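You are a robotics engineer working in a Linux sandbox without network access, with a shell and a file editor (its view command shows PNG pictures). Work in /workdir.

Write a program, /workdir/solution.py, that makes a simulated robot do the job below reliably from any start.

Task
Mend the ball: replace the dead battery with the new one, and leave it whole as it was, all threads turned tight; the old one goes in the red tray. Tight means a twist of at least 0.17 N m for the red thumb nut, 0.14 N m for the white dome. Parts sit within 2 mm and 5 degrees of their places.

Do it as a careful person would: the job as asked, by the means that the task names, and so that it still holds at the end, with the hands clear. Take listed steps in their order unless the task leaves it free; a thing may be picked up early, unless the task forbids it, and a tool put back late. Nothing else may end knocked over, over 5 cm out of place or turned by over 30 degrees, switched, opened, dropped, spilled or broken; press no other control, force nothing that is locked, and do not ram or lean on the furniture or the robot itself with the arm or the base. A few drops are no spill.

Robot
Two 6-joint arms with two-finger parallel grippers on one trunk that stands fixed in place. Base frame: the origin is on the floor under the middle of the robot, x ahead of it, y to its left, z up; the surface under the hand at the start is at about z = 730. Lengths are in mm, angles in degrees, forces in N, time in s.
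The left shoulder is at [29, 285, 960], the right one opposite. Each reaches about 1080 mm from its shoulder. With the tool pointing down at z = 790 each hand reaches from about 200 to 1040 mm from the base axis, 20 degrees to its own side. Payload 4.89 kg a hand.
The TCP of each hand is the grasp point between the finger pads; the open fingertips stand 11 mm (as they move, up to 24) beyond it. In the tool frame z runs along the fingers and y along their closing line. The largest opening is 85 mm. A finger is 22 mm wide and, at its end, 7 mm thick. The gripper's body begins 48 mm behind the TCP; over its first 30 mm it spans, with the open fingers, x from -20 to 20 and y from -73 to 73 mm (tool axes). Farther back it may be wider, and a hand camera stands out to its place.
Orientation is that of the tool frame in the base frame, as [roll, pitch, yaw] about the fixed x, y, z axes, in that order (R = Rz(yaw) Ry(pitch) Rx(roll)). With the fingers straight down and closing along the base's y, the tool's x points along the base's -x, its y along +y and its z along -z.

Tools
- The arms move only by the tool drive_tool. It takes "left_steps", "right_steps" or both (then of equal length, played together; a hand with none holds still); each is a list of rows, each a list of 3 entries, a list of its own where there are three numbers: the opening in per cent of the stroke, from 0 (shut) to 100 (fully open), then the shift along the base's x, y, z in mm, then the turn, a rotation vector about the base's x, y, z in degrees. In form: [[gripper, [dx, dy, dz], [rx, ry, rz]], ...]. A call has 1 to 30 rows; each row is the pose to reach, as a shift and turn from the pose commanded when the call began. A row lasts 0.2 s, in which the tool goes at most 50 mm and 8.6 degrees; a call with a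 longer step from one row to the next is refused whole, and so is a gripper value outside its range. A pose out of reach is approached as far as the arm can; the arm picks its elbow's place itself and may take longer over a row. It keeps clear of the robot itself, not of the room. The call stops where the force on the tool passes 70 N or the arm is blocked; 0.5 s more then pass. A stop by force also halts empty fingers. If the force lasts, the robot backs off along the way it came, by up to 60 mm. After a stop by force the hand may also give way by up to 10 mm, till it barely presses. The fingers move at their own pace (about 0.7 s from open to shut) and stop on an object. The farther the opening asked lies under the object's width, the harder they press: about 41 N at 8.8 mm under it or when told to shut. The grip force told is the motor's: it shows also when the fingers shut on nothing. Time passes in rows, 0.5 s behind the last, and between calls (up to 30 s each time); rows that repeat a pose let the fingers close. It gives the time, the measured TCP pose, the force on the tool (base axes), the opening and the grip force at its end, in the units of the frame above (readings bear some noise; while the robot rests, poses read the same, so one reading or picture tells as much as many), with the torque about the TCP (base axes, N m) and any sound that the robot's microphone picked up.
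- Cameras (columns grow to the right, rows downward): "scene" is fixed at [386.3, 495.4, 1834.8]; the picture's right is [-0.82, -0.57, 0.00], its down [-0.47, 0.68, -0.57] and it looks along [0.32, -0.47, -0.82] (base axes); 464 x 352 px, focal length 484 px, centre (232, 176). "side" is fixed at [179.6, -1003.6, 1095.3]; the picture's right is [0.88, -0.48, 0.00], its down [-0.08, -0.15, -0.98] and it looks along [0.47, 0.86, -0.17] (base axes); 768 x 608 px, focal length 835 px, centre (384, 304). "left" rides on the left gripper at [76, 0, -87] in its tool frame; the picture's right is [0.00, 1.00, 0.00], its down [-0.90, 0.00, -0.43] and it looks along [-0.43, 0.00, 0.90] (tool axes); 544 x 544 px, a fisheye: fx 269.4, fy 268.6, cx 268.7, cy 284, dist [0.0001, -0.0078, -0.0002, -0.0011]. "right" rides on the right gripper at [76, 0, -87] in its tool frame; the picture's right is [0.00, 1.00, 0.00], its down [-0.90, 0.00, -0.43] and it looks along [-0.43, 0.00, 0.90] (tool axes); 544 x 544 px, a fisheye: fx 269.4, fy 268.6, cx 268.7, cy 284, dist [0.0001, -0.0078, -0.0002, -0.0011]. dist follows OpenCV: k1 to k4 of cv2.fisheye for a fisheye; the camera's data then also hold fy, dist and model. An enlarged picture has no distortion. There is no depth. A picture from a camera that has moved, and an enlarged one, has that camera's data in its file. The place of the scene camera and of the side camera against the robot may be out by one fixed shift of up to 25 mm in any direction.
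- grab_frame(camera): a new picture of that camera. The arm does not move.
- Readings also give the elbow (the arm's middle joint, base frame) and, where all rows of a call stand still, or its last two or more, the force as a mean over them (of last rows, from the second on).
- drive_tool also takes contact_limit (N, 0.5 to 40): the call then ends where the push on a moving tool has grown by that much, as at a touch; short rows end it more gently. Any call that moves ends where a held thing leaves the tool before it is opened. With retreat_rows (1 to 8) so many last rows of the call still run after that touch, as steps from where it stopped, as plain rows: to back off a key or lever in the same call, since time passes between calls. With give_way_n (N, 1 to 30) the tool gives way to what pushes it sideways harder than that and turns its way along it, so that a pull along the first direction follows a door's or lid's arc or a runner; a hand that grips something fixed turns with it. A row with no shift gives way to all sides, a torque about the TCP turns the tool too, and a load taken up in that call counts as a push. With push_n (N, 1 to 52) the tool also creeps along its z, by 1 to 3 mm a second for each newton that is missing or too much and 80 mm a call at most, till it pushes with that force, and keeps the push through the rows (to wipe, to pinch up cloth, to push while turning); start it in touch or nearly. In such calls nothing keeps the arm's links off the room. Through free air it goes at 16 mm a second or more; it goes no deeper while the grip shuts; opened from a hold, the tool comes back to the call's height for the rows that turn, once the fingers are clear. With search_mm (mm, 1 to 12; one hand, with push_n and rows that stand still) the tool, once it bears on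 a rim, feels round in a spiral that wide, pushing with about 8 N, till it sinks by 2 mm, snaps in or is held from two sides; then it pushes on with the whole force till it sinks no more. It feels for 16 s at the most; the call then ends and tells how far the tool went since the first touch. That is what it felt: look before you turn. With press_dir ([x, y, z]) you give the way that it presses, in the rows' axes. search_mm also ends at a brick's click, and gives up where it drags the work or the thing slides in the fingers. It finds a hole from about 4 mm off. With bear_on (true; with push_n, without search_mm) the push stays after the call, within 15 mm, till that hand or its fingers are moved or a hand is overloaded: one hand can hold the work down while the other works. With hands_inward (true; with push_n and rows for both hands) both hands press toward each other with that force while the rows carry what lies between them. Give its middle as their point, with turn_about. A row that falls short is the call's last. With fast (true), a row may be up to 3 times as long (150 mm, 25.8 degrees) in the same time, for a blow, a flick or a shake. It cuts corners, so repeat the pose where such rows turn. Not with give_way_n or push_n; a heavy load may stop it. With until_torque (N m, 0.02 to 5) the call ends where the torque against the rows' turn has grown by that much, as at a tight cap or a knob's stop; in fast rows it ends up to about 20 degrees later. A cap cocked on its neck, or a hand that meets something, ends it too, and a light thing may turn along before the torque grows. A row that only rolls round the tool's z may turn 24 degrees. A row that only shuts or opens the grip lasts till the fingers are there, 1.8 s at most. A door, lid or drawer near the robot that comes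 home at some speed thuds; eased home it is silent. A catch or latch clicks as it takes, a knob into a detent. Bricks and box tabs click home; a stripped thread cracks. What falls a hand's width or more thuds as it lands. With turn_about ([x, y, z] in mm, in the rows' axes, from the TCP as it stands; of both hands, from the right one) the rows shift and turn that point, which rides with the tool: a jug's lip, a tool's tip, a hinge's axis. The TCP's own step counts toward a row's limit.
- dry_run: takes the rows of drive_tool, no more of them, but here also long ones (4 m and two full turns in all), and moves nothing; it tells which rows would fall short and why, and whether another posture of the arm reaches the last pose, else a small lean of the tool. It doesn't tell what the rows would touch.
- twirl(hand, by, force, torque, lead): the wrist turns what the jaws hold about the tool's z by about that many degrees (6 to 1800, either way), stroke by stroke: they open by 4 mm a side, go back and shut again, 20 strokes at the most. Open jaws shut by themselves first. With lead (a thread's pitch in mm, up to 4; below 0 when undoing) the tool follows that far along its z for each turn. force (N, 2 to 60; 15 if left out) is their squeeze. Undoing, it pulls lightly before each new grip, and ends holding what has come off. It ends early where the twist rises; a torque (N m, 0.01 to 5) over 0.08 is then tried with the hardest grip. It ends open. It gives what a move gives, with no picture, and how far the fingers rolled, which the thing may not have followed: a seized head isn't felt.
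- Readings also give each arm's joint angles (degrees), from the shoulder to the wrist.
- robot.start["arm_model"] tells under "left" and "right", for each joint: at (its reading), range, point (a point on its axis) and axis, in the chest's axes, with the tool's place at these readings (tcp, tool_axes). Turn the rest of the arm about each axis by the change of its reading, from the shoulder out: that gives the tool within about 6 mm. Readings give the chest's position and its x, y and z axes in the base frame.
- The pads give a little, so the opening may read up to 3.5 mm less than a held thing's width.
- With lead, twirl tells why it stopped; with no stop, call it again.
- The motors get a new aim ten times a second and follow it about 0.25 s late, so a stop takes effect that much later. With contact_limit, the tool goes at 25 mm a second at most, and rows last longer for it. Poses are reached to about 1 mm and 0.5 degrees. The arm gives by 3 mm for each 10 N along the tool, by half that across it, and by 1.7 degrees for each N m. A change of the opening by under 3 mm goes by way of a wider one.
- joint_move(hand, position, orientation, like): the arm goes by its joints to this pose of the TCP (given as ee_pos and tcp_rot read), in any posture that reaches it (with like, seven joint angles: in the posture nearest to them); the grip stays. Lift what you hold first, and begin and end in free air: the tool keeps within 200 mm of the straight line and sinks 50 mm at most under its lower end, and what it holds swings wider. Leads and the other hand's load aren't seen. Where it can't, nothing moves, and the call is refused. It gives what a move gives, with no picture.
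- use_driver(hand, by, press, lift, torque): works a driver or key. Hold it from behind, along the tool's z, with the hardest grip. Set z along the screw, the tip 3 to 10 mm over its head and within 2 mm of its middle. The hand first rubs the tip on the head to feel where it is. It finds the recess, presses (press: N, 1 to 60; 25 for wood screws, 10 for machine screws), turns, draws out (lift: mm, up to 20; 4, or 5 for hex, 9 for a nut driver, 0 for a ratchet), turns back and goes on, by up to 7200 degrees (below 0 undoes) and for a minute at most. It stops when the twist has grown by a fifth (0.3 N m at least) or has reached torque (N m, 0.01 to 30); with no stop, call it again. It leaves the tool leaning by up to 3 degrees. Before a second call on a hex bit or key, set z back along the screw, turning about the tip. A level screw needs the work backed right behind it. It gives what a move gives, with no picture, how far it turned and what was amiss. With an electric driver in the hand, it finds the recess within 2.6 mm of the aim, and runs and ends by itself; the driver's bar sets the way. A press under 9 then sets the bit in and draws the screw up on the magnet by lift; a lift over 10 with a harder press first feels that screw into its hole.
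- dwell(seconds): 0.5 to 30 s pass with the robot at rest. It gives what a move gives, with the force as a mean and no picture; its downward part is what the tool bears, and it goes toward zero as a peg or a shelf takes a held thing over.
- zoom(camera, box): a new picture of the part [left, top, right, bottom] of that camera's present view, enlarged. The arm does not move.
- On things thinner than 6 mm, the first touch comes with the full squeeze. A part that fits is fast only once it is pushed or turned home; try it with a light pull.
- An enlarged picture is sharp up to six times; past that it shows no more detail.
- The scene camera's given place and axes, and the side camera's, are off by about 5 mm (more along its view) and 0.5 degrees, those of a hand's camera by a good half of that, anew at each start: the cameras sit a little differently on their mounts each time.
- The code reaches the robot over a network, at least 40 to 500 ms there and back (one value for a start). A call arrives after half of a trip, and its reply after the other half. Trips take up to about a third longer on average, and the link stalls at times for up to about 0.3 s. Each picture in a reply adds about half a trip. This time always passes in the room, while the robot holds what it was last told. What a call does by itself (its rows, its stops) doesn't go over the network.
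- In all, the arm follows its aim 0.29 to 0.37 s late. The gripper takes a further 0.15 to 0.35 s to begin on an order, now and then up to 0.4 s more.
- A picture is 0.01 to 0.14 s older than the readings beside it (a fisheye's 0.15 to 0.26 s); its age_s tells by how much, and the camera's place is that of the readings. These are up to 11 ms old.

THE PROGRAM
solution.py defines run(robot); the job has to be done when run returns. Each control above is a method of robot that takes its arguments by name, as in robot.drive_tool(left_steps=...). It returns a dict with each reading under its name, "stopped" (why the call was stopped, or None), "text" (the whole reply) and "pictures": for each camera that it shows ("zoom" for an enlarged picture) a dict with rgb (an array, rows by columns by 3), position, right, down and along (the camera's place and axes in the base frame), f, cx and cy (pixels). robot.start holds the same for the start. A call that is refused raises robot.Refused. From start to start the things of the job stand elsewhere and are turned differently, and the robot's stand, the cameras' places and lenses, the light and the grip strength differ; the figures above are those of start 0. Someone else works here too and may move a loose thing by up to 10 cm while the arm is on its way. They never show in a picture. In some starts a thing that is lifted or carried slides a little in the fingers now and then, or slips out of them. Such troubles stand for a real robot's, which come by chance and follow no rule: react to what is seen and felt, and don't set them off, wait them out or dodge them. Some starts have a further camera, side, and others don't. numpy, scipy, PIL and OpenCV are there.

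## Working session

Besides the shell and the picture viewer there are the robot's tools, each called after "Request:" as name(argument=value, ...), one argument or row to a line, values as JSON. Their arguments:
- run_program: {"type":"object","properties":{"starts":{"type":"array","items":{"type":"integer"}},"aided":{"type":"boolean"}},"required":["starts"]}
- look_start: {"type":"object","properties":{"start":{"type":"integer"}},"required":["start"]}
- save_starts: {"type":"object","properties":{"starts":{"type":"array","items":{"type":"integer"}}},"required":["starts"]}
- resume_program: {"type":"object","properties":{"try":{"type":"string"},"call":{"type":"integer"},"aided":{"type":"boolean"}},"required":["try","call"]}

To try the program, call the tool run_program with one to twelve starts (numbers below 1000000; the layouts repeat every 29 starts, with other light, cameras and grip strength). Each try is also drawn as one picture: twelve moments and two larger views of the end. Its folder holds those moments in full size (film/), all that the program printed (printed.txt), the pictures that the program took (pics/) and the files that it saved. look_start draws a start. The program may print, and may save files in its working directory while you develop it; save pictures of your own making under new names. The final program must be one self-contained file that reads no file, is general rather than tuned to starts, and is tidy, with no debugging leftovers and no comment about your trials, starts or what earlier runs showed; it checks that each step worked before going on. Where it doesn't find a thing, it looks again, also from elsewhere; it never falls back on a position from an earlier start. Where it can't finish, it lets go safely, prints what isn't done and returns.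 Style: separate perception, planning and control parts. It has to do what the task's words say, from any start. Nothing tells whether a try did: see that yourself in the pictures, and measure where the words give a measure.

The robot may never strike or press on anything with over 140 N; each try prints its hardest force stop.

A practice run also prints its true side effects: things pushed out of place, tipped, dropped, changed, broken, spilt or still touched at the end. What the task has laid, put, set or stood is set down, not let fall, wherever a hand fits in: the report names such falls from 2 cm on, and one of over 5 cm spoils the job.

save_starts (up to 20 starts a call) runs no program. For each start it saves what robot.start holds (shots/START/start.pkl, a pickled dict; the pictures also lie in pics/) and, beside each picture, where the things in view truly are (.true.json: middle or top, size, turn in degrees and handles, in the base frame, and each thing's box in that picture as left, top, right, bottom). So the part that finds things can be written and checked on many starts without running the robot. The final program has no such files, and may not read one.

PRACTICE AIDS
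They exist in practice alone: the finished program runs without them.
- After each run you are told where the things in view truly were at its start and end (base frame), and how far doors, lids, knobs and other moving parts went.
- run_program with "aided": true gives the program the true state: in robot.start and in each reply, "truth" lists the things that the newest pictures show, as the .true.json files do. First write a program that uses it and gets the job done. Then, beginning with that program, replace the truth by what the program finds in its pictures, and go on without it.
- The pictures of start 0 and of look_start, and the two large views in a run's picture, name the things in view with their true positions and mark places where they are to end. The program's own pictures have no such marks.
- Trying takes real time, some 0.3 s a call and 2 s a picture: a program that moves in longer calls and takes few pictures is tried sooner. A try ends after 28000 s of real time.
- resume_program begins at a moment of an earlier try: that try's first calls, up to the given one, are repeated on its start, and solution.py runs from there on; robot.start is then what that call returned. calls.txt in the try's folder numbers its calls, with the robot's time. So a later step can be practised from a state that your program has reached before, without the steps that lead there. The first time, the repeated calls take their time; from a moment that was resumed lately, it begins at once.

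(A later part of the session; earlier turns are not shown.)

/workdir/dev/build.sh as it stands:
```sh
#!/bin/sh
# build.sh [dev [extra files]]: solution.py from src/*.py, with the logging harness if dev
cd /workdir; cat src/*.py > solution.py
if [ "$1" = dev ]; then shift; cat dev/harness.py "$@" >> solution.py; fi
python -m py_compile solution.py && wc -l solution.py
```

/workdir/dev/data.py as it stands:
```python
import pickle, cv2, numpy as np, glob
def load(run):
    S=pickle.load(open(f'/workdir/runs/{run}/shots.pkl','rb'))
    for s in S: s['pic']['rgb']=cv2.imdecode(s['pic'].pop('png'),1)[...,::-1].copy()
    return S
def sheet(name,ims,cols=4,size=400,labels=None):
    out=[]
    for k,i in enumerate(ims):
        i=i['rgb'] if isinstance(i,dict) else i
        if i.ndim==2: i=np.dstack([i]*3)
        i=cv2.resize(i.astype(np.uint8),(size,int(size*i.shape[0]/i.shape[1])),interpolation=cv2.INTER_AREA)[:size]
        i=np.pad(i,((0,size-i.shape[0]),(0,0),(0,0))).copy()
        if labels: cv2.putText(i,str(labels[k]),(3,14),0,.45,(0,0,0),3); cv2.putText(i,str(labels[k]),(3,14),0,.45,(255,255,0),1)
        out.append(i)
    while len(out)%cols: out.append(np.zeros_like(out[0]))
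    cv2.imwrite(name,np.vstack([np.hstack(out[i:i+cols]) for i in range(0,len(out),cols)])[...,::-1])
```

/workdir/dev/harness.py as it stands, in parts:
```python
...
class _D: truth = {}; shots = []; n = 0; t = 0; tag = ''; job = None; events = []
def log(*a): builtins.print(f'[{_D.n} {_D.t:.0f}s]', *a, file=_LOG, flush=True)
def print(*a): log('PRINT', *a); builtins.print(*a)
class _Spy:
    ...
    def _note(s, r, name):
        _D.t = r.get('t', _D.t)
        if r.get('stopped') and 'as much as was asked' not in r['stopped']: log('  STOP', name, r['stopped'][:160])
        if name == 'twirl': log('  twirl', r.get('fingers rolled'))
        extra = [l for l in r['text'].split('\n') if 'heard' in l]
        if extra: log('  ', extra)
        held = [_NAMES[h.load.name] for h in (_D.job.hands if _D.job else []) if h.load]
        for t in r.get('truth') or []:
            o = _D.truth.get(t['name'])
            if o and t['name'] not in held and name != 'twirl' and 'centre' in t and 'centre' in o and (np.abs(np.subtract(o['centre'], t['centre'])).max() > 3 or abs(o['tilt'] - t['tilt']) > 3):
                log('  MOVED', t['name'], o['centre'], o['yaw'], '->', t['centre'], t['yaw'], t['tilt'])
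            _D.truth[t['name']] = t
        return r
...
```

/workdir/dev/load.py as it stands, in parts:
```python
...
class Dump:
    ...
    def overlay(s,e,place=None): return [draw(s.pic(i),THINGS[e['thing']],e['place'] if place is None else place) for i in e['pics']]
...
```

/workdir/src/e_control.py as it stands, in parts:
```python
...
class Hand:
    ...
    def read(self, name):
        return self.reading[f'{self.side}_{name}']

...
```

```bash
cd /workdir; sed 's/  */ /g' runs/021_start2/log.txt | cut -c1-200 | head -24; cat > /tmp/v/a.py <<'E'
exec(open('/workdir/dev/load.py').read())
D=Dump('021_start2')
ims=[]
for e in D.events[:8]:
    ims+=D.overlay(e)
ims=[cv2.resize(i,(400,400)) for i in ims[:8]]
cv2.imwrite('/tmp/v/o.png',np.vstack([np.hstack(ims[:4]),np.hstack(ims[4:])])[...,::-1])
E
python /tmp/v/a.py
```

```text
[88 423s] ball [821. -9.8 729.7] right resumed
[91 432s] MOVED red thumb nut [813.0, -10.0, 867.0] -93.0 -> [774.0, -6.0, 809.0] -73.0 113
[93 434s] DROP 0 [-8.7 -0.6 0. ]
[98 444s] measure red thumb nut [0, 1] q 0.00 rough off [ 1.4 -3.9 -1.3] [811.8 -6.2 868.3] err [37.8 -0.2 59.3] yaw 0.0 tilt 0.0/113
[103 452s] measure red thumb nut [3, 4] q 0.75 rough off [ -8.2 -10.4 34.6] [774.7 -6.1 809.2] err [ 0.7 -0.1 0.2] yaw 0.0 tilt 109.6/113
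[103 452s] FOUND [-46.3 3.7 79.5] tilt 110 ([774.0, -6.0, 809.0], -73.0, 113)
[103 452s] take_off red thumb nut attempt 0
[106 459s] confirm red thumb nut [5] q 0.65 shift [-0.7 -0.4 0.1] [774. -6.5 809.3] err [-0. -0.5 0.3] yaw 0.0 tilt 109.6/113 
[107 461s] PRINT Trying again: the fingers met something on their way round the red thumb nut.
[112 470s] measure red thumb nut [6, 7] q 0.78 rough off [ 0.8 0. -0.5] [773.9 -6.2 809.7] err [-0.1 -0.2 0.7] yaw 0.0 tilt 113.6/113
[112 470s] FOUND [-47.1 3.7 80. ] tilt 114 ([774.0, -6.0, 809.0], -73.0, 113)
[112 470s] take_off red thumb nut attempt 1
[115 476s] confirm red thumb nut [8] q 0.62 shift [-0.3 -0.1 0. ] [773.6 -6.2 809.7] err [-0.4 -0.2 0.7] yaw 0.0 tilt 113.6/113 
[117 480s] confirm red thumb nut [9] q 0.72 shift [ 0.6 0.1 -0. ] [774.5 -6.1 809.7] err [ 0.5 -0.1 0.7] yaw 0.0 tilt 113.6/113 
[119 484s] PRINT Trying again: the fingers missed the red thumb nut.
[124 490s] measure red thumb nut [10, 11] q 0.87 rough off [ 1.2 0.7 -3.9] [772.7 -6.8 813.6] err [-1.3 -0.8 4.6] yaw 0.0 tilt 109.2/113
[124 490s] FOUND [-48.3 3. 83.9] tilt 109 ([774.0, -6.0, 809.0], -73.0, 113)
[124 490s] take_off red thumb nut attempt 2
[127 493s] confirm red thumb nut [12] q 0.70 shift [0.1 0.1 0. ] [772.7 -6.7 813.6] err [-1.3 -0.7 4.6] yaw 0.0 tilt 109.2/113 
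[129 497s] confirm red thumb nut [13] q 0.71 shift [ 0.4 0.4 -0. ] [773. -6.4 813.6] err [-1. -0.4 4.6] yaw 0.0 tilt 109.2/113 
[131 501s] PRINT Trying again: the fingers missed the red thumb nut.
[136 510s] measure red thumb nut [14, 15] q 0.73 rough off [-1.5 -0.8 4. ] [774.2 -6.1 809.6] err [ 0.2 -0.1 0.6] yaw 0.0 tilt 114.1/113
[136 510s] FOUND [-46.8 3.7 79.9] tilt 114 ([774.0, -6.0, 809.0], -73.0, 113)
[136 510s] take_off red thumb nut attempt 3
```

View /tmp/v/o.png

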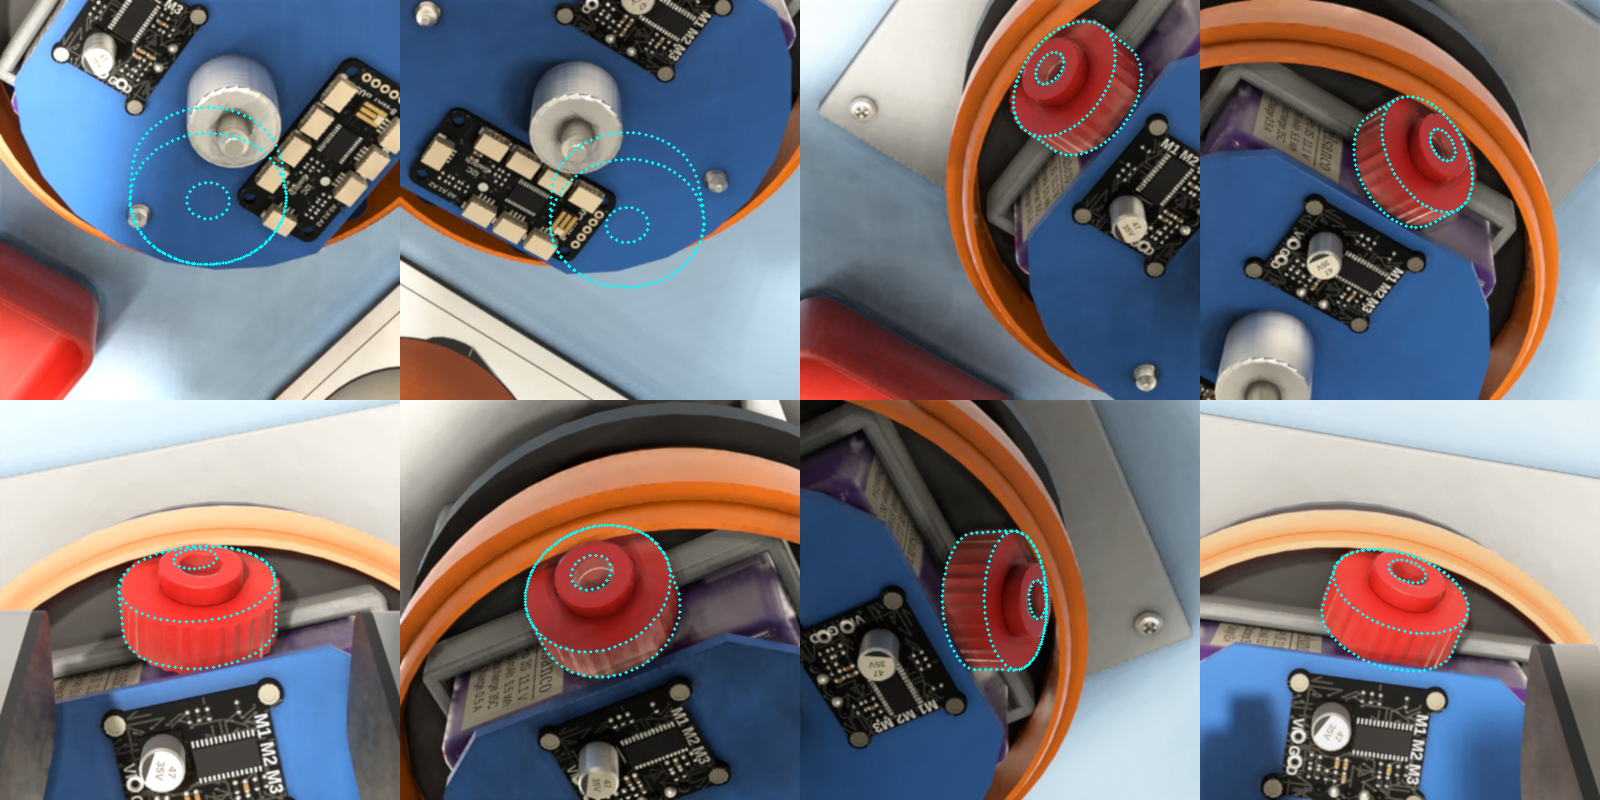

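```bash
cd /workdir; for r in 013_start6 014_start6 014_start7 014_start8; do echo == $r; grep -B3 -A5 "left the tool" runs/$r/log.txt | sed 's/  */ /g' | cut -c1-190; done; python - <<'E'
import pickle
for run,calls,name in (('015_start0',(253,270),'white dome'),('015_start0',(86,101),'red thumb nut'),('018_start8',(82,97),'red thumb nut')):
    d=pickle.load(open(f'/workdir/runs/{run}/dump.pkl','rb'))
    for s in d['shots']:
        if calls[0]<=s['call']<=calls[1]:
            t=s['truth'][name]; print(run,s['call'],s['tag'],s['tool'][:3,3].round(),t['centre'],t['yaw'],t['tilt'])
E
```

```text
== 013_start6
 set new battery True [691.0, 169.0, 744.0] -137.0
 # 45 drive_tool STOP stopped in row 6 (left hand): the held thing left the tool; the commanded pose is now the measured one
 # 45 t 71.6 INHAND new battery change [ -0.9 -0.6 130.7 0. 0. ] tcp [690.4, 168.3, 902.5] w 0.3
 lost new battery w 0.3 [690.4 168.3 902.5]
 after slip {'name': 'new battery', 'centre': [692.0, 169.0, 744.0], 'size': [63.0, 16.0, 28.0], 'yaw': -137.0, 'tilt': 0, 'foot_top_z': [730.0, 758.0]}
 # 62 t 93.7 INHAND new battery change [-0.3 -0.4 3.3 0.4 0. ] tcp [691.8, 231.8, 905.4] w 16.1
 set new battery True [691.0, 230.0, 744.0] -137.0
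== 014_start6
 set red thumb nut True [722.0, 60.0, 736.0] 44.0
 set electronics deck True [661.0, 139.0, 738.0] -89.0
 set dead battery True [821.0, -140.0, 748.0] -90.0
 # 141 drive_tool STOP stopped in row 6 (left hand): the held thing left the tool; the commanded pose is now the measured one
 # 141 t 447.2 INHAND new battery change [ 1.4 0.6 133.1 0. 0. ] tcp [733.9, 241.0, 904.2] w 0.0
 lost new battery w 0.0 [733.9 241. 904.2]
 after slip {'name': 'new battery', 'centre': [735.0, 240.0, 744.0], 'size': [63.0, 16.0, 28.0], 'yaw': -111.0, 'tilt': 0, 'foot_top_z': [730.0, 758.0]}
 # 157 ['heard: thud']
 # 157 t 465.7 INHAND new battery change [ 1.8 -163.5 140.7 4. 74. ] tcp [735.0, 240.7, 905.2] w 0.0
== 014_start7
 # 159 t 464.5 MOVED electronics deck [681.0, 120.0, 738.0] -89.0 -> [713.0, 157.0, 738.0] -88.0 0 L [560.8, 330.6, 1000.6] R [680.2, 120.3, 788.8]
 # 160 t 467.1 MOVED electronics deck [713.0, 157.0, 738.0] -88.0 -> [731.0, 178.0, 738.0] -88.0 0 L [560.8, 330.6, 1000.5] R [681.5, 120.0, 759.0]
 # 174 t 484.6 INHAND electronics deck change [-0.7 -0.3 2.4 0. 4. ] tcp [730.8, 178.1, 903.5] w 18.0
 # 175 drive_tool STOP stopped in row 8 (right hand): the held thing left the tool; the commanded pose is now the measured one
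 # 175 ['heard: thud']
 # 175 t 486.8 INHAND electronics deck change [ 43.2 121.4 138.9 -3.1 3. ] tcp [801.5, -10.0, 905.1] w 0.0
 # 175 t 486.8 MOVED red thumb nut [761.0, 60.0, 736.0] 80.0 -> [761.0, 58.0, 738.0] 80.0 21 L [560.9, 330.2, 1000.5] R [801.5, -10.0, 905.1]
 lost electronics deck w 0.0 [801.5 -10. 905.1]
 after slip {'name': 'electronics deck', 'centre': [757.0, 111.0, 744.0], 'size': [87.0, 76.0, 16.0], 'yaw': -92.0, 'tilt': 7, 'foot_top_z': [729.0, 758.0]}
 # 188 t 501.3 MOVED electronics deck [757.0, 111.0, 744.0] -92.0 -> [757.0, 111.0, 743.0] -92.0 3 L [560.7, 330.1, 1000.7] R [756.8, 111.1, 764.0]
 # 188 t 501.3 MOVED red thumb nut [761.0, 58.0, 738.0] 80.0 -> [763.0, 48.0, 736.0] 78.0 0 L [560.7, 330.1, 1000.7] R [756.8, 111.1, 764.0]
 in electronics deck True [822.0, -60.0, 828.0] -89.0 1 goal [821. -60. 828.] -89.0
 # 215 drive_tool STOP stopped in row 7 (right hand): the held thing left the tool; the commanded pose is now the measured one
 # 215 t 537.4 INHAND red thumb nut change [ 3.5 -24.8 130.7 -154.9 178. ] tcp [763.5, 47.1, 888.3] w 0.2
 lost red thumb nut w 0.2 [763.5 47.1 888.3]
 after slip {'name': 'red thumb nut', 'centre': [760.0, 24.0, 736.0], 'size': [25.0, 24.0, 12.0], 'yaw': -78.0, 'tilt': 180, 'foot_top_z': [730.0, 742.0]}
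Traceback (most recent call last):
 File "solution.py", line 228, in run
== 014_start8
 # 216 t 697.8 MOVED electronics deck [771.0, -10.0, 828.0] -88.0 -> [776.0, -7.0, 830.0] -90.0 4 L [557.5, 330.6, 1000.2] R [762.0, -13.3, 938.3]
 # 216 t 697.8 INHAND white dome change [23.1 -0.7 -8.8 1.3 46. ] tcp [762.0, -13.3, 938.3] w 31.8
 # 217 t 699.1 INHAND white dome change [ 9.6 0.6 -6.5 -16.2 -3. ] tcp [767.6, -5.4, 929.1] w 31.2
 # 220 drive_tool STOP stopped in row 3 (right hand): the held thing left the tool; the commanded pose is now the measured one
 # 220 t 700.8 MOVED new battery [747.0, -11.0, 807.0] -90.0 -> [743.0, -10.0, 805.0] -90.0 0 L [558.2, 330.7, 999.8] R [790.0, -8.7, 897.4]
 # 220 t 700.8 MOVED electronics deck [776.0, -10.0, 829.0] -90.0 -> [771.0, -9.0, 828.0] -90.0 0 L [558.2, 330.7, 999.8] R [790.0, -8.7, 897.4]
 # 220 t 700.8 INHAND white dome change [273.6 32.7 175.4 -24.9 2. ] tcp [790.0, -8.7, 897.4] w 0.0
 lost white dome w 0.0 [790. -8.7 897.4]
 # 221 t 700.8 MOVED white dome [478.0, 26.0, 695.0] 39.0 -> [412.0, 34.0, 446.0] 42.0 49 L [558.2, 330.7, 999.8] R [790.0, -8.7, 897.4]
015_start0 253 confirm white dome [ 682. -143.  841.] [682.0, -144.0, 767.0] -94.0 0
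015_start0 255 confirm white dome [ 683. -144.  813.] [682.0, -144.0, 767.0] -94.0 0
015_start0 261 inspect white dome [ 670. -121.  859.] [661.0, -97.0, 767.0] -93.0 0
015_start0 263 inspect white dome [ 659. -155.  859.] [661.0, -97.0, 767.0] -93.0 0
015_start0 264 glance [ 659. -155.  859.] [661.0, -97.0, 767.0] -93.0 0
015_start0 266 inspect white dome [642. -80. 859.] [661.0, -97.0, 767.0] -93.0 0
015_start0 268 inspect white dome [ 634. -115.  859.] [661.0, -97.0, 767.0] -93.0 0
015_start0 89 glance [821. -12. 888.] [820.0, -12.0, 867.0] 84.0 1
015_start0 93 inspect red thumb nut [806.   8. 928.] [686.0, 56.0, 736.0] -23.0 0
015_start0 95 inspect red thumb nut [800. -26. 929.] [686.0, 56.0, 736.0] -23.0 0
015_start0 96 glance [800. -26. 929.] [686.0, 56.0, 736.0] -23.0 0
015_start0 98 inspect red thumb nut [665.  78. 830.] [686.0, 56.0, 736.0] -23.0 0
015_start0 100 inspect red thumb nut [665.  43. 832.] [686.0, 56.0, 736.0] -23.0 0
018_start8 84 glance [769. -10. 890.] [769.0, -10.0, 868.0] 81.0 1
018_start8 89 inspect red thumb nut [755.  11. 932.] [664.0, -114.0, 736.0] -48.0 0
018_start8 91 inspect red thumb nut [749. -25. 932.] [664.0, -114.0, 736.0] -48.0 0
018_start8 92 glance [749. -25. 932.] [664.0, -114.0, 736.0] -48.0 0
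018_start8 94 inspect red thumb nut [655. -93. 832.] [664.0, -114.0, 736.0] -48.0 0
018_start8 96 inspect red thumb nut [ 645. -126.  833.] [664.0, -114.0, 736.0] -48.0 0
```

```bash
cd /workdir; python - <<'E'
import re
p='/workdir/dev/harness.py'; s=open(p).read()
s=s.replace("log('  STOP', name, r['stopped'][:160])","log('  STOP', name, r['stopped'][:160], [r.get(h.side + '_ee_pos') for h in (_D.job.hands if _D.job else []) if h.load])")
open(p,'w').write(s)
E
dev/build.sh dev
```

```text
1418 solution.py
```

Request:
run_program(
  starts=[13,14,16,17,18,19,21,22,23,24,25,26],
  aided=true,
)

```text
start 13: the program ran to its end; ended at 1079 s after 284 calls; force stops 0; side effects: none; picture: runs/022_start13/film.png
truly, at the start (base frame, mm): new battery middle [682.0, 166.0, 744.0], turned -123.0 degrees; white dome middle [771.0, -60.0, 836.0], turned -90.0 degrees; ball scrap top [771.0, -240.0, 734.0], turned -90.0 degrees; plug-in relay middle [668.0, -468.0, 752.0], turned 0.0 degrees; grey terminal plug middle [612.0, -468.0, 748.0], turned -90.0 degrees; radio controller middle [723.0, -495.0, 747.0], turned -90.0 degrees; red blade fuse middle [668.0, -522.0, 749.0], turned 0.0 degrees; blue blade fuse middle [560.0, -468.0, 749.0], turned 0.0 degrees; round buzzer middle [614.0, -522.0, 749.0], turned -90.0 degrees; blue plug middle [601.0, 319.0, 736.0], turned 90.0 degrees; yellow plug middle [646.0, 309.0, 736.0], turned 90.0 degrees; kitting plate middle [641.0, -495.0, 738.0], turned -90.0 degrees; green terminal plug middle [558.0, -522.0, 748.0], turned -90.0 degrees; grey plug middle [691.0, 324.0, 736.0], turned -90.0 degrees; green plug middle [736.0, 313.0, 736.0], turned 90.0 degrees; red tray middle [771.0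, -240.0, 744.0], turned -90.0 degrees
truly, at the end (base frame, mm): new battery middle [743.0, -61.0, 805.0], turned -88.0 degrees; white dome middle [771.0, -60.0, 836.0], turned -92.0 degrees; dead battery middle [771.0, -240.0, 748.0], turned -90.0 degrees; ball scrap top [771.0, -240.0, 734.0], turned -90.0 degrees; blue blade fuse middle [560.0, -468.0, 749.0], turned 0.0 degrees; green terminal plug middle [558.0, -522.0, 748.0], turned -90.0 degrees; grey terminal plug middle [612.0, -468.0, 748.0], turned -90.0 degrees; round buzzer middle [614.0, -522.0, 749.0], turned -90.0 degrees; plug-in relay middle [668.0, -468.0, 752.0], turned 0.0 degrees; blue plug middle [601.0, 319.0, 736.0], turned 90.0 degrees; kitting plate middle [641.0, -495.0, 738.0], turned -90.0 degrees; red blade fuse middle [668.0, -522.0, 749.0], turned 0.0 degrees; yellow plug middle [646.0, 309.0, 736.0], turned 90.0 degrees; grey plug middle [691.0, 324.0, 736.0], turned -90.0 degrees; radio controller middle [723.0, -495.0, 747.0], turned -90.0 degrees; green plug middle [736.0, 313.0, 736.0], turned 90.0 degrees
Trying again: the red thumb nut slipped out.
The ball is mended.

start 14: the program ran to its end; ended at 1079 s after 268 calls; force stops 0; side effects: none; picture: runs/022_start14/film.png
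truly, at the start (base frame, mm): new battery middle [718.0, 149.0, 744.0], turned -91.0 degrees; white dome middle [821.0, -10.0, 836.0], turned -90.0 degrees; ball scrap top [821.0, -190.0, 734.0], turned -90.0 degrees; plug-in relay middle [718.0, -418.0, 752.0], turned 0.0 degrees; grey terminal plug middle [663.0, -418.0, 748.0], turned -90.0 degrees; blue blade fuse middle [610.0, -418.0, 749.0], turned 0.0 degrees; red blade fuse middle [718.0, -472.0, 749.0], turned 0.0 degrees; radio controller middle [773.0, -445.0, 747.0], turned -90.0 degrees; round buzzer middle [664.0, -472.0, 749.0], turned -90.0 degrees; kitting plate middle [691.0, -445.0, 738.0], turned -90.0 degrees; green terminal plug middle [609.0, -472.0, 748.0], turned -90.0 degrees; blue plug middle [651.0, 369.0, 736.0], turned 90.0 degrees; yellow plug middle [696.0, 359.0, 736.0], turned 90.0 degrees; red tray middle [821.0, -190.0, 744.0], turned -90.0 degrees; grey plug middle [741.0, 374.0, 736.0], turned -90.0 degrees; green plug middle [786.0, 363.0, 736.0], turned 90.0 degrees
truly, at the end (base frame, mm): new battery middle [793.0, -11.0, 805.0], turned -88.0 degrees; white dome middle [821.0, -10.0, 836.0], turned -85.0 degrees; dead battery middle [821.0, -189.0, 748.0], turned -90.0 degrees; ball scrap top [821.0, -190.0, 734.0], turned -90.0 degrees; blue blade fuse middle [610.0, -418.0, 749.0], turned 0.0 degrees; green terminal plug middle [609.0, -472.0, 748.0], turned -90.0 degrees; grey terminal plug middle [663.0, -418.0, 748.0], turned -90.0 degrees; round buzzer middle [664.0, -472.0, 749.0], turned -90.0 degrees; blue plug middle [651.0, 369.0, 736.0], turned 90.0 degrees; plug-in relay middle [718.0, -418.0, 752.0], turned 0.0 degrees; kitting plate middle [691.0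, -445.0, 738.0], turned -90.0 degrees; red blade fuse middle [718.0, -472.0, 749.0], turned 0.0 degrees; yellow plug middle [696.0, 359.0, 736.0], turned 90.0 degrees; grey plug middle [741.0, 374.0, 736.0], turned -90.0 degrees; radio controller middle [773.0, -445.0, 747.0], turned -90.0 degrees; green plug middle [786.0, 363.0, 736.0], turned 90.0 degrees
The ball is mended.

start 16: the program ran to its end; ended at 1039 s after 269 calls; force stops 0; side effects: none; picture: runs/022_start16/film.png
truly, at the start (base frame, mm): new battery middle [816.0, 79.0, 744.0], turned -47.0 degrees; white dome middle [821.0, -60.0, 836.0], turned -90.0 degrees; ball scrap top [821.0, -240.0, 734.0], turned -90.0 degrees; red tray middle [821.0, -240.0, 744.0], turned -90.0 degrees; grey terminal plug middle [662.0, -468.0, 748.0], turned -90.0 degrees; blue blade fuse middle [610.0, -468.0, 749.0], turned 0.0 degrees; plug-in relay middle [718.0, -468.0, 752.0], turned 0.0 degrees; kitting plate middle [691.0, -495.0, 738.0], turned -90.0 degrees; round buzzer middle [664.0, -522.0, 749.0], turned -90.0 degrees; ball robot middle [821.0, -60.0, 790.0], turned -90.0 degrees; green terminal plug middle [608.0, -522.0, 748.0], turned -90.0 degrees; radio controller middle [773.0, -495.0, 747.0], turned -90.0 degrees; red blade fuse middle [718.0, -522.0, 749.0], turned 0.0 degrees; blue plug middle [651.0, 319.0, 736.0], turned 90.0 degrees; yellow plug middle [696.0, 309.0, 736.0], turned 90.0 degrees; grey plug middle [741.0, 324.0, 736.0], turned -90.0 degrees
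truly, at the end (base frame, mm): new battery middle [793.0, -61.0, 805.0], turned -88.0 degrees; white dome middle [821.0, -60.0, 836.0], turned -87.0 degrees; dead battery middle [821.0, -240.0, 748.0], turned -90.0 degrees; ball scrap top [821.0, -240.0, 734.0], turned -90.0 degrees; blue blade fuse middle [610.0, -468.0, 749.0], turned 0.0 degrees; green terminal plug middle [608.0, -522.0, 748.0], turned -90.0 degrees; grey terminal plug middle [662.0, -468.0, 748.0], turned -90.0 degrees; round buzzer middle [664.0, -522.0, 749.0], turned -90.0 degrees; blue plug middle [651.0, 319.0, 736.0], turned 90.0 degrees; plug-in relay middle [718.0, -468.0, 752.0], turned 0.0 degrees; kitting plate middle [691.0, -495.0, 738.0], turned -90.0 degrees; red blade fuse middle [718.0, -522.0, 749.0], turned 0.0 degrees; yellow plug middle [696.0, 309.0, 736.0], turned 90.0 degrees; grey plug middle [741.0, 324.0, 736.0], turned -90.0 degrees; radio controller middle [773.0, -495.0, 747.0], turned -90.0 degrees; green plug middle [786.0, 313.0, 736.0], turned 90.0 degrees
The ball is mended.

start 17: the program ran to its end; ended at 1212 s after 296 calls; force stops 0; side effects: none; picture: runs/022_start17/film.png
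truly, at the start (base frame, mm): new battery middle [675.0, 174.0, 744.0], turned 89.0 degrees; white dome middle [771.0, 40.0, 836.0], turned -90.0 degrees; ball scrap top [771.0, -140.0, 734.0], turned -90.0 degrees; blue plug middle [601.0, 419.0, 736.0], turned 90.0 degrees; yellow plug middle [646.0, 409.0, 736.0], turned 90.0 degrees; grey plug middle [691.0, 424.0, 736.0], turned -90.0 degrees; green plug middle [736.0, 413.0, 736.0], turned 90.0 degrees; blue blade fuse middle [560.0, -368.0, 749.0], turned 0.0 degrees; grey terminal plug middle [612.0, -368.0, 748.0], turned -90.0 degrees; ball robot middle [771.0, 40.0, 790.0], turned -90.0 degrees; plug-in relay middle [668.0, -368.0, 752.0], turned 0.0 degrees; green terminal plug middle [558.0, -422.0, 748.0], turned -90.0 degrees; round buzzer middle [614.0, -422.0, 749.0], turned -90.0 degrees; red tray middle [771.0, -140.0, 744.0], turned -90.0 degrees; kitting plate middle [641.0, -395.0, 738.0], turned -90.0 degrees; red blade fuse middle [668.0, -422.0, 749.0], turned 0.0 degrees
truly, at the end (base frame, mm): new battery middle [743.0, 39.0, 805.0], turned -88.0 degrees; electronics deck middle [771.0, 40.0, 828.0], turned -89.0 degrees; red thumb nut middle [771.0, 40.0, 842.0], turned -111.0 degrees; white dome middle [771.0, 40.0, 836.0], turned 131.0 degrees; dead battery middle [771.0, -140.0, 748.0], turned 90.0 degrees; ball scrap top [771.0, -140.0, 734.0], turned -90.0 degrees; green terminal plug middle [558.0, -422.0, 748.0], turned -90.0 degrees; blue blade fuse middle [560.0, -368.0, 749.0], turned 0.0 degrees; round buzzer middle [614.0, -422.0, 749.0], turned -90.0 degrees; grey terminal plug middle [612.0, -368.0, 748.0], turned -90.0 degrees; blue plug middle [601.0, 419.0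, 736.0], turned 90.0 degrees; red blade fuse middle [668.0, -422.0, 749.0], turned 0.0 degrees; plug-in relay middle [668.0, -368.0, 752.0], turned 0.0 degrees; yellow plug middle [646.0, 409.0, 736.0], turned 90.0 degrees; kitting plate middle [641.0, -395.0, 738.0], turned -90.0 degrees; grey plug middle [691.0, 424.0, 736.0], turned -90.0 degrees
Trying again: the white dome didn't come off its thread.
Trying again: the white dome didn't come off its thread.
The ball is mended.

start 18: the program ran to its end; ended at 1071 s after 272 calls; force stops 0; side effects: none; picture: runs/022_start18/film.png
truly, at the start (base frame, mm): new battery middle [778.0, 161.0, 744.0], turned -87.0 degrees; white dome middle [771.0, 40.0, 836.0], turned -90.0 degrees; ball scrap top [771.0, -140.0, 734.0], turned -90.0 degrees; blue plug middle [601.0, 419.0, 736.0], turned 90.0 degrees; yellow plug middle [646.0, 409.0, 736.0], turned 90.0 degrees; grey plug middle [691.0, 424.0, 736.0], turned -90.0 degrees; green plug middle [736.0, 413.0, 736.0], turned 90.0 degrees; blue blade fuse middle [560.0, -368.0, 749.0], turned 0.0 degrees; grey terminal plug middle [612.0, -368.0, 748.0], turned -90.0 degrees; plug-in relay middle [668.0, -368.0, 752.0], turned 0.0 degrees; green terminal plug middle [558.0, -422.0, 748.0], turned -90.0 degrees; round buzzer middle [614.0, -422.0, 749.0], turned -90.0 degrees; kitting plate middle [641.0, -395.0, 738.0], turned -90.0 degrees; ball robot middle [771.0, 40.0, 790.0], turned -90.0 degrees; red blade fuse middle [668.0, -422.0, 749.0], turned 0.0 degrees; red tray middle [771.0, -140.0, 744.0], turned -90.0 degrees
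truly, at the end (base frame, mm): new battery middle [743.0, 39.0, 805.0], turned -88.0 degrees; electronics deck middle [771.0, 40.0, 828.0], turned -88.0 degrees; red thumb nut middle [771.0, 40.0, 842.0], turned -122.0 degrees; white dome middle [771.0, 40.0, 836.0], turned -84.0 degrees; dead battery middle [770.0, -140.0, 748.0], turned 90.0 degrees; ball scrap top [771.0, -140.0, 734.0], turned -90.0 degrees; green terminal plug middle [558.0, -422.0, 748.0], turned -90.0 degrees; blue blade fuse middle [560.0, -368.0, 749.0], turned 0.0 degrees; round buzzer middle [614.0, -422.0, 749.0], turned -90.0 degrees; grey terminal plug middle [612.0, -368.0, 748.0], turned -90.0 degrees; blue plug middle [601.0, 419.0, 736.0], turned 90.0 degrees; red blade fuse middle [668.0, -422.0, 749.0], turned 0.0 degrees; plug-in relay middle [668.0, -368.0, 752.0], turned 0.0 degrees; yellow plug middle [646.0, 409.0, 736.0], turned 90.0 degrees; kitting plate middle [641.0, -395.0, 738.0], turned -90.0 degrees; grey plug middle [691.0, 424.0, 736.0], turned -90.0 degrees
The ball is mended.

start 19: the program ran to its end; ended at 1009 s after 273 calls; force stops 0; side effects: none; picture: runs/022_start19/film.png
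truly, at the start (base frame, mm): new battery middle [780.0, 152.0, 744.0], turned -134.0 degrees; white dome middle [771.0, 40.0, 836.0], turned -90.0 degrees; ball scrap top [771.0, -140.0, 734.0], turned -90.0 degrees; blue blade fuse middle [560.0, -368.0, 749.0], turned 0.0 degrees; grey terminal plug middle [612.0, -368.0, 748.0], turned -90.0 degrees; plug-in relay middle [668.0, -368.0, 752.0], turned 0.0 degrees; red tray middle [771.0, -140.0, 744.0], turned -90.0 degrees; green terminal plug middle [558.0, -422.0, 748.0], turned -90.0 degrees; round buzzer middle [614.0, -422.0, 749.0], turned -90.0 degrees; kitting plate middle [641.0, -395.0, 738.0], turned -90.0 degrees; ball robot middle [771.0, 40.0, 790.0], turned -90.0 degrees; blue plug middle [601.0, 419.0, 736.0], turned 90.0 degrees; red blade fuse middle [668.0, -422.0, 749.0], turned 0.0 degrees; yellow plug middle [646.0, 409.0, 736.0], turned 90.0 degrees; radio controller middle [723.0, -395.0, 747.0], turned -90.0 degrees
truly, at the end (base frame, mm): new battery middle [743.0, 39.0, 805.0], turned -88.0 degrees; electronics deck middle [771.0, 40.0, 828.0], turned -88.0 degrees; red thumb nut middle [771.0, 40.0, 842.0], turned -119.0 degrees; white dome middle [771.0, 40.0, 836.0], turned -79.0 degrees; dead battery middle [772.0, -140.0, 748.0], turned 90.0 degrees; ball scrap top [771.0, -140.0, 734.0], turned -90.0 degrees; green terminal plug middle [558.0, -422.0, 748.0], turned -90.0 degrees; blue blade fuse middle [560.0, -368.0, 749.0], turned 0.0 degrees; round buzzer middle [614.0, -422.0, 749.0], turned -90.0 degrees; grey terminal plug middle [612.0, -368.0, 748.0], turned -90.0 degrees; blue plug middle [601.0, 419.0, 736.0], turned 90.0 degrees; red blade fuse middle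 [668.0, -422.0, 749.0], turned 0.0 degrees; plug-in relay middle [668.0, -368.0, 752.0], turned 0.0 degrees; yellow plug middle [646.0, 409.0, 736.0], turned 90.0 degrees; kitting plate middle [641.0, -395.0, 738.0], turned -90.0 degrees; grey plug middle [691.0, 424.0, 736.0], turned -90.0 degrees
The ball is mended.

start 21: the program ran to its end; ended at 1072 s after 276 calls; force stops 0; side effects: none; picture: runs/022_start21/film.png
truly, at the start (base frame, mm): new battery middle [636.0, 51.0, 744.0], turned -50.0 degrees; white dome middle [771.0, -10.0, 836.0], turned -90.0 degrees; ball scrap top [771.0, -190.0, 734.0], turned -90.0 degrees; yellow plug middle [646.0, 359.0, 736.0], turned 90.0 degrees; blue plug middle [601.0, 369.0, 736.0], turned 90.0 degrees; grey plug middle [691.0, 374.0, 736.0], turned -90.0 degrees; plug-in relay middle [668.0, -418.0, 752.0], turned 0.0 degrees; grey terminal plug middle [613.0, -418.0, 748.0], turned -90.0 degrees; blue blade fuse middle [560.0, -418.0, 749.0], turned 0.0 degrees; green plug middle [736.0, 363.0, 736.0], turned 90.0 degrees; round buzzer middle [614.0, -472.0, 749.0], turned -90.0 degrees; red blade fuse middle [668.0, -472.0, 749.0], turned 0.0 degrees; green terminal plug middle [559.0, -472.0, 748.0], turned -90.0 degrees; radio controller middle [723.0, -445.0, 747.0], turned -90.0 degrees; kitting plate middle [641.0, -445.0, 738.0], turned -90.0 degrees; red tray middle [771.0, -190.0, 744.0], turned -90.0 degrees
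truly, at the end (base frame, mm): new battery middle [743.0, -11.0, 805.0], turned -88.0 degrees; white dome middle [771.0, -10.0, 836.0], turned 100.0 degrees; dead battery middle [771.0, -190.0, 748.0], turned -90.0 degrees; ball scrap top [771.0, -190.0, 734.0], turned -90.0 degrees; blue blade fuse middle [560.0, -418.0, 749.0], turned 0.0 degrees; green terminal plug middle [559.0, -472.0, 748.0], turned -90.0 degrees; grey terminal plug middle [613.0, -418.0, 748.0], turned -90.0 degrees; round buzzer middle [614.0, -472.0, 749.0], turned -90.0 degrees; blue plug middle [601.0, 369.0, 736.0], turned 90.0 degrees; plug-in relay middle [668.0, -418.0, 752.0], turned 0.0 degrees; red blade fuse middle [668.0, -472.0, 749.0], turned 0.0 degrees; kitting plate middle [641.0, -445.0, 738.0], turned -90.0 degrees; yellow plug middle [646.0, 359.0, 736.0], turned 90.0 degrees; grey plug middle [691.0, 374.0, 736.0], turned -90.0 degrees; radio controller middle [723.0, -445.0, 747.0], turned -90.0 degrees; green plug middle [736.0, 363.0, 736.0], turned 90.0 degrees
The ball is mended.

start 22: the program ran to its end; ended at 1009 s after 270 calls; force stops 0; side effects: none; picture: runs/022_start22/film.png
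truly, at the start (base frame, mm): new battery middle [701.0, 165.0, 744.0], turned 38.0 degrees; white dome middle [771.0, 40.0, 836.0], turned -90.0 degrees; ball scrap top [771.0, -140.0, 734.0], turned -90.0 degrees; yellow plug middle [646.0, 409.0, 736.0], turned 90.0 degrees; blue plug middle [601.0, 419.0, 736.0], turned 90.0 degrees; grey plug middle [691.0, 424.0, 736.0], turned -90.0 degrees; plug-in relay middle [668.0, -368.0, 752.0], turned 0.0 degrees; green plug middle [736.0, 413.0, 736.0], turned 90.0 degrees; ball robot middle [771.0, 40.0, 790.0], turned -90.0 degrees; grey terminal plug middle [613.0, -368.0, 748.0], turned -90.0 degrees; blue blade fuse middle [560.0, -368.0, 749.0], turned 0.0 degrees; red blade fuse middle [668.0, -422.0, 749.0], turned 0.0 degrees; radio controller middle [723.0, -395.0, 747.0], turned -90.0 degrees; round buzzer middle [614.0, -422.0, 749.0], turned -90.0 degrees; kitting plate middle [641.0, -395.0, 738.0], turned -90.0 degrees; green terminal plug middle [559.0, -422.0, 748.0], turned -90.0 degrees
truly, at the end (base frame, mm): new battery middle [743.0, 40.0, 805.0], turned -88.0 degrees; electronics deck middle [771.0, 41.0, 828.0], turned -88.0 degrees; red thumb nut middle [771.0, 40.0, 842.0], turned -122.0 degrees; white dome middle [771.0, 40.0, 836.0], turned -86.0 degrees; dead battery middle [771.0, -140.0, 748.0], turned 90.0 degrees; ball scrap top [771.0, -140.0, 734.0], turned -90.0 degrees; green terminal plug middle [559.0, -422.0, 748.0], turned -90.0 degrees; blue blade fuse middle [560.0, -368.0, 749.0], turned 0.0 degrees; round buzzer middle [614.0, -422.0, 749.0], turned -90.0 degrees; grey terminal plug middle [613.0, -368.0, 748.0], turned -90.0 degrees; blue plug middle [601.0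, 419.0, 736.0], turned 90.0 degrees; red blade fuse middle [668.0, -422.0, 749.0], turned 0.0 degrees; plug-in relay middle [668.0, -368.0, 752.0], turned 0.0 degrees; yellow plug middle [646.0, 409.0, 736.0], turned 90.0 degrees; kitting plate middle [641.0, -395.0, 738.0], turned -90.0 degrees; grey plug middle [691.0, 424.0, 736.0], turned -90.0 degrees
The ball is mended.

start 23: the program ran to its end; ended at 1048 s after 299 calls; force stops 0; side effects: none; picture: runs/022_start23/film.png
truly, at the start (base frame, mm): new battery middle [748.0, 162.0, 744.0], turned -52.0 degrees; white dome middle [871.0, 90.0, 836.0], turned -90.0 degrees; ball scrap top [871.0, -90.0, 734.0], turned -90.0 degrees; blue blade fuse middle [660.0, -318.0, 749.0], turned 0.0 degrees; green terminal plug middle [658.0, -372.0, 748.0], turned -90.0 degrees; grey terminal plug middle [712.0, -318.0, 748.0], turned -90.0 degrees; blue plug middle [701.0, 469.0, 736.0], turned 90.0 degrees; round buzzer middle [714.0, -372.0, 749.0], turned -90.0 degrees; plug-in relay middle [768.0, -318.0, 752.0], turned 0.0 degrees; yellow plug middle [746.0, 459.0, 736.0], turned 90.0 degrees; kitting plate middle [741.0, -345.0, 738.0], turned -90.0 degrees; red blade fuse middle [768.0, -372.0, 749.0], turned 0.0 degrees; radio controller middle [823.0, -345.0, 747.0], turned -90.0 degrees; grey plug middle [791.0, 474.0, 736.0], turned -90.0 degrees
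truly, at the end (base frame, mm): new battery middle [843.0, 89.0, 805.0], turned -88.0 degrees; red thumb nut middle [871.0, 90.0, 842.0], turned -113.0 degrees; white dome middle [871.0, 90.0, 836.0], turned -92.0 degrees; dead battery middle [870.0, -90.0, 748.0], turned 90.0 degrees; ball scrap top [871.0, -90.0, 734.0], turned -90.0 degrees; green terminal plug middle [658.0, -372.0, 748.0], turned -90.0 degrees; blue blade fuse middle [660.0, -318.0, 749.0], turned 0.0 degrees; round buzzer middle [714.0, -372.0, 749.0], turned -90.0 degrees; blue plug middle [701.0, 469.0, 736.0], turned 90.0 degrees; grey terminal plug middle [712.0, -318.0, 748.0], turned -90.0 degrees; yellow plug middle [746.0, 459.0, 736.0], turned 90.0 degrees; red blade fuse middle [768.0, -372.0, 749.0], turned 0.0 degrees; kitting plate middle [741.0, -345.0, 738.0], turned -90.0 degrees; plug-in relay middle [768.0, -318.0, 752.0], turned 0.0 degrees; grey plug middle [791.0, 474.0, 736.0], turned -90.0 degrees; radio controller middle [823.0, -345.0, 747.0], turned -90.0 degrees
The ball is mended.

start 24: the program ran to its end; ended at 1018 s after 282 calls; force stops 0; side effects: none; picture: runs/022_start24/film.png
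truly, at the start (base frame, mm): new battery middle [787.0, 184.0, 744.0], turned -126.0 degrees; white dome middle [771.0, 40.0, 836.0], turned -90.0 degrees; ball scrap top [771.0, -140.0, 734.0], turned -90.0 degrees; plug-in relay middle [668.0, -368.0, 752.0], turned 0.0 degrees; grey terminal plug middle [612.0, -368.0, 748.0], turned -90.0 degrees; red tray middle [771.0, -140.0, 744.0], turned -90.0 degrees; blue blade fuse middle [560.0, -368.0, 749.0], turned 0.0 degrees; radio controller middle [723.0, -395.0, 747.0], turned -90.0 degrees; red blade fuse middle [668.0, -422.0, 749.0], turned 0.0 degrees; kitting plate middle [641.0, -395.0, 738.0], turned -90.0 degrees; round buzzer middle [614.0, -422.0, 749.0], turned -90.0 degrees; ball robot middle [771.0, 40.0, 790.0], turned -90.0 degrees; green terminal plug middle [558.0, -422.0, 748.0], turned -90.0 degrees; yellow plug middle [646.0, 409.0, 736.0], turned 90.0 degrees; grey plug middle [691.0, 424.0, 736.0], turned -90.0 degrees; green plug middle [736.0, 413.0, 736.0], turned 90.0 degrees
truly, at the end (base frame, mm): new battery middle [743.0, 39.0, 805.0], turned -88.0 degrees; electronics deck middle [771.0, 40.0, 828.0], turned -88.0 degrees; red thumb nut middle [771.0, 40.0, 842.0], turned -79.0 degrees; white dome middle [771.0, 40.0, 836.0], turned -92.0 degrees; dead battery middle [771.0, -139.0, 748.0], turned 90.0 degrees; ball scrap top [771.0, -140.0, 734.0], turned -90.0 degrees; green terminal plug middle [558.0, -422.0, 748.0], turned -90.0 degrees; blue blade fuse middle [560.0, -368.0, 749.0], turned 0.0 degrees; round buzzer middle [614.0, -422.0, 749.0], turned -90.0 degrees; grey terminal plug middle [612.0, -368.0, 748.0], turned -90.0 degrees; blue plug middle [601.0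, 419.0, 736.0], turned 90.0 degrees; red blade fuse middle [668.0, -422.0, 749.0], turned 0.0 degrees; plug-in relay middle [668.0, -368.0, 752.0], turned 0.0 degrees; yellow plug middle [646.0, 409.0, 736.0], turned 90.0 degrees; kitting plate middle [641.0, -395.0, 738.0], turned -90.0 degrees; grey plug middle [691.0, 424.0, 736.0], turned -90.0 degrees
Trying again: the red thumb nut isn't where it was.
The ball is mended.

start 25: the program ran to its end; ended at 1265 s after 323 calls; force stops 0; side effects: none; picture: runs/022_start25/film.png
truly, at the start (base frame, mm): new battery middle [769.0, 138.0, 744.0], turned 52.0 degrees; white dome middle [871.0, 90.0, 836.0], turned -90.0 degrees; ball scrap top [871.0, -90.0, 734.0], turned -90.0 degrees; blue blade fuse middle [660.0, -318.0, 749.0], turned 0.0 degrees; grey terminal plug middle [712.0, -318.0, 748.0], turned -90.0 degrees; green terminal plug middle [658.0, -372.0, 748.0], turned -90.0 degrees; plug-in relay middle [768.0, -318.0, 752.0], turned 0.0 degrees; round buzzer middle [714.0, -372.0, 749.0], turned -90.0 degrees; kitting plate middle [741.0, -345.0, 738.0], turned -90.0 degrees; red blade fuse middle [768.0, -372.0, 749.0], turned 0.0 degrees; radio controller middle [823.0, -345.0, 747.0], turned -90.0 degrees; blue plug middle [701.0, 469.0, 736.0], turned 90.0 degrees
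truly, at the end (base frame, mm): new battery middle [843.0, 89.0, 805.0], turned -88.0 degrees; electronics deck middle [871.0, 90.0, 828.0], turned -88.0 degrees; white dome middle [871.0, 90.0, 836.0], turned -85.0 degrees; dead battery middle [871.0, -90.0, 748.0], turned 90.0 degrees; ball scrap top [871.0, -90.0, 734.0], turned -90.0 degrees; green terminal plug middle [658.0, -372.0, 748.0], turned -90.0 degrees; blue blade fuse middle [660.0, -318.0, 749.0], turned 0.0 degrees; round buzzer middle [714.0, -372.0, 749.0], turned -90.0 degrees; blue plug middle [701.0, 469.0, 736.0], turned 90.0 degrees; grey terminal plug middle [712.0, -318.0, 748.0], turned -90.0 degrees; yellow plug middle [746.0, 459.0, 736.0], turned 90.0 degrees; red blade fuse middle [768.0, -372.0, 749.0], turned 0.0 degrees; kitting plate middle [741.0, -345.0, 738.0], turned -90.0 degrees; plug-in relay middle [768.0, -318.0, 752.0], turned 0.0 degrees; grey plug middle [791.0, 474.0, 736.0], turned -90.0 degrees; radio controller middle [823.0, -345.0, 747.0], turned -90.0 degrees
Trying again: the white dome slipped out.
The ball is mended.

start 26: the program ran to its end; ended at 1059 s after 268 calls; force stops 0; side effects: none; picture: runs/022_start26/film.png
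truly, at the start (base frame, mm): new battery middle [712.0, 145.0, 744.0], turned -130.0 degrees; white dome middle [821.0, -10.0, 836.0], turned -90.0 degrees; ball scrap top [821.0, -190.0, 734.0], turned -90.0 degrees; plug-in relay middle [718.0, -418.0, 752.0], turned 0.0 degrees; grey terminal plug middle [663.0, -418.0, 748.0], turned -90.0 degrees; blue blade fuse middle [610.0, -418.0, 749.0], turned 0.0 degrees; red blade fuse middle [718.0, -472.0, 749.0], turned 0.0 degrees; round buzzer middle [664.0, -472.0, 749.0], turned -90.0 degrees; radio controller middle [773.0, -445.0, 747.0], turned -90.0 degrees; kitting plate middle [691.0, -445.0, 738.0], turned -90.0 degrees; green terminal plug middle [609.0, -472.0, 748.0], turned -90.0 degrees; red tray middle [821.0, -190.0, 744.0], turned -90.0 degrees; blue plug middle [651.0, 369.0, 736.0], turned 90.0 degrees; yellow plug middle [696.0, 359.0, 736.0], turned 90.0 degrees; ball robot middle [821.0, -10.0, 790.0], turned -90.0 degrees; grey plug middle [741.0, 374.0, 736.0], turned -90.0 degrees
truly, at the end (base frame, mm): new battery middle [793.0, -11.0, 805.0], turned -88.0 degrees; white dome middle [821.0, -10.0, 836.0], turned -84.0 degrees; dead battery middle [821.0, -189.0, 748.0], turned -90.0 degrees; ball scrap top [821.0, -190.0, 734.0], turned -90.0 degrees; blue blade fuse middle [610.0, -418.0, 749.0], turned 0.0 degrees; green terminal plug middle [609.0, -472.0, 748.0], turned -90.0 degrees; grey terminal plug middle [663.0, -418.0, 748.0], turned -90.0 degrees; round buzzer middle [664.0, -472.0, 749.0], turned -90.0 degrees; blue plug middle [651.0, 369.0, 736.0], turned 90.0 degrees; plug-in relay middle [718.0, -418.0, 752.0], turned 0.0 degrees; kitting plate middle [691.0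, -445.0, 738.0], turned -90.0 degrees; yellow plug middle [696.0, 359.0, 736.0], turned 90.0 degrees; red blade fuse middle [718.0, -472.0, 749.0], turned 0.0 degrees; grey plug middle [741.0, 374.0, 736.0], turned -90.0 degrees; radio controller middle [773.0, -445.0, 747.0], turned -90.0 degrees; green plug middle [786.0, 363.0, 736.0], turned 90.0 degrees
The ball is mended.
```

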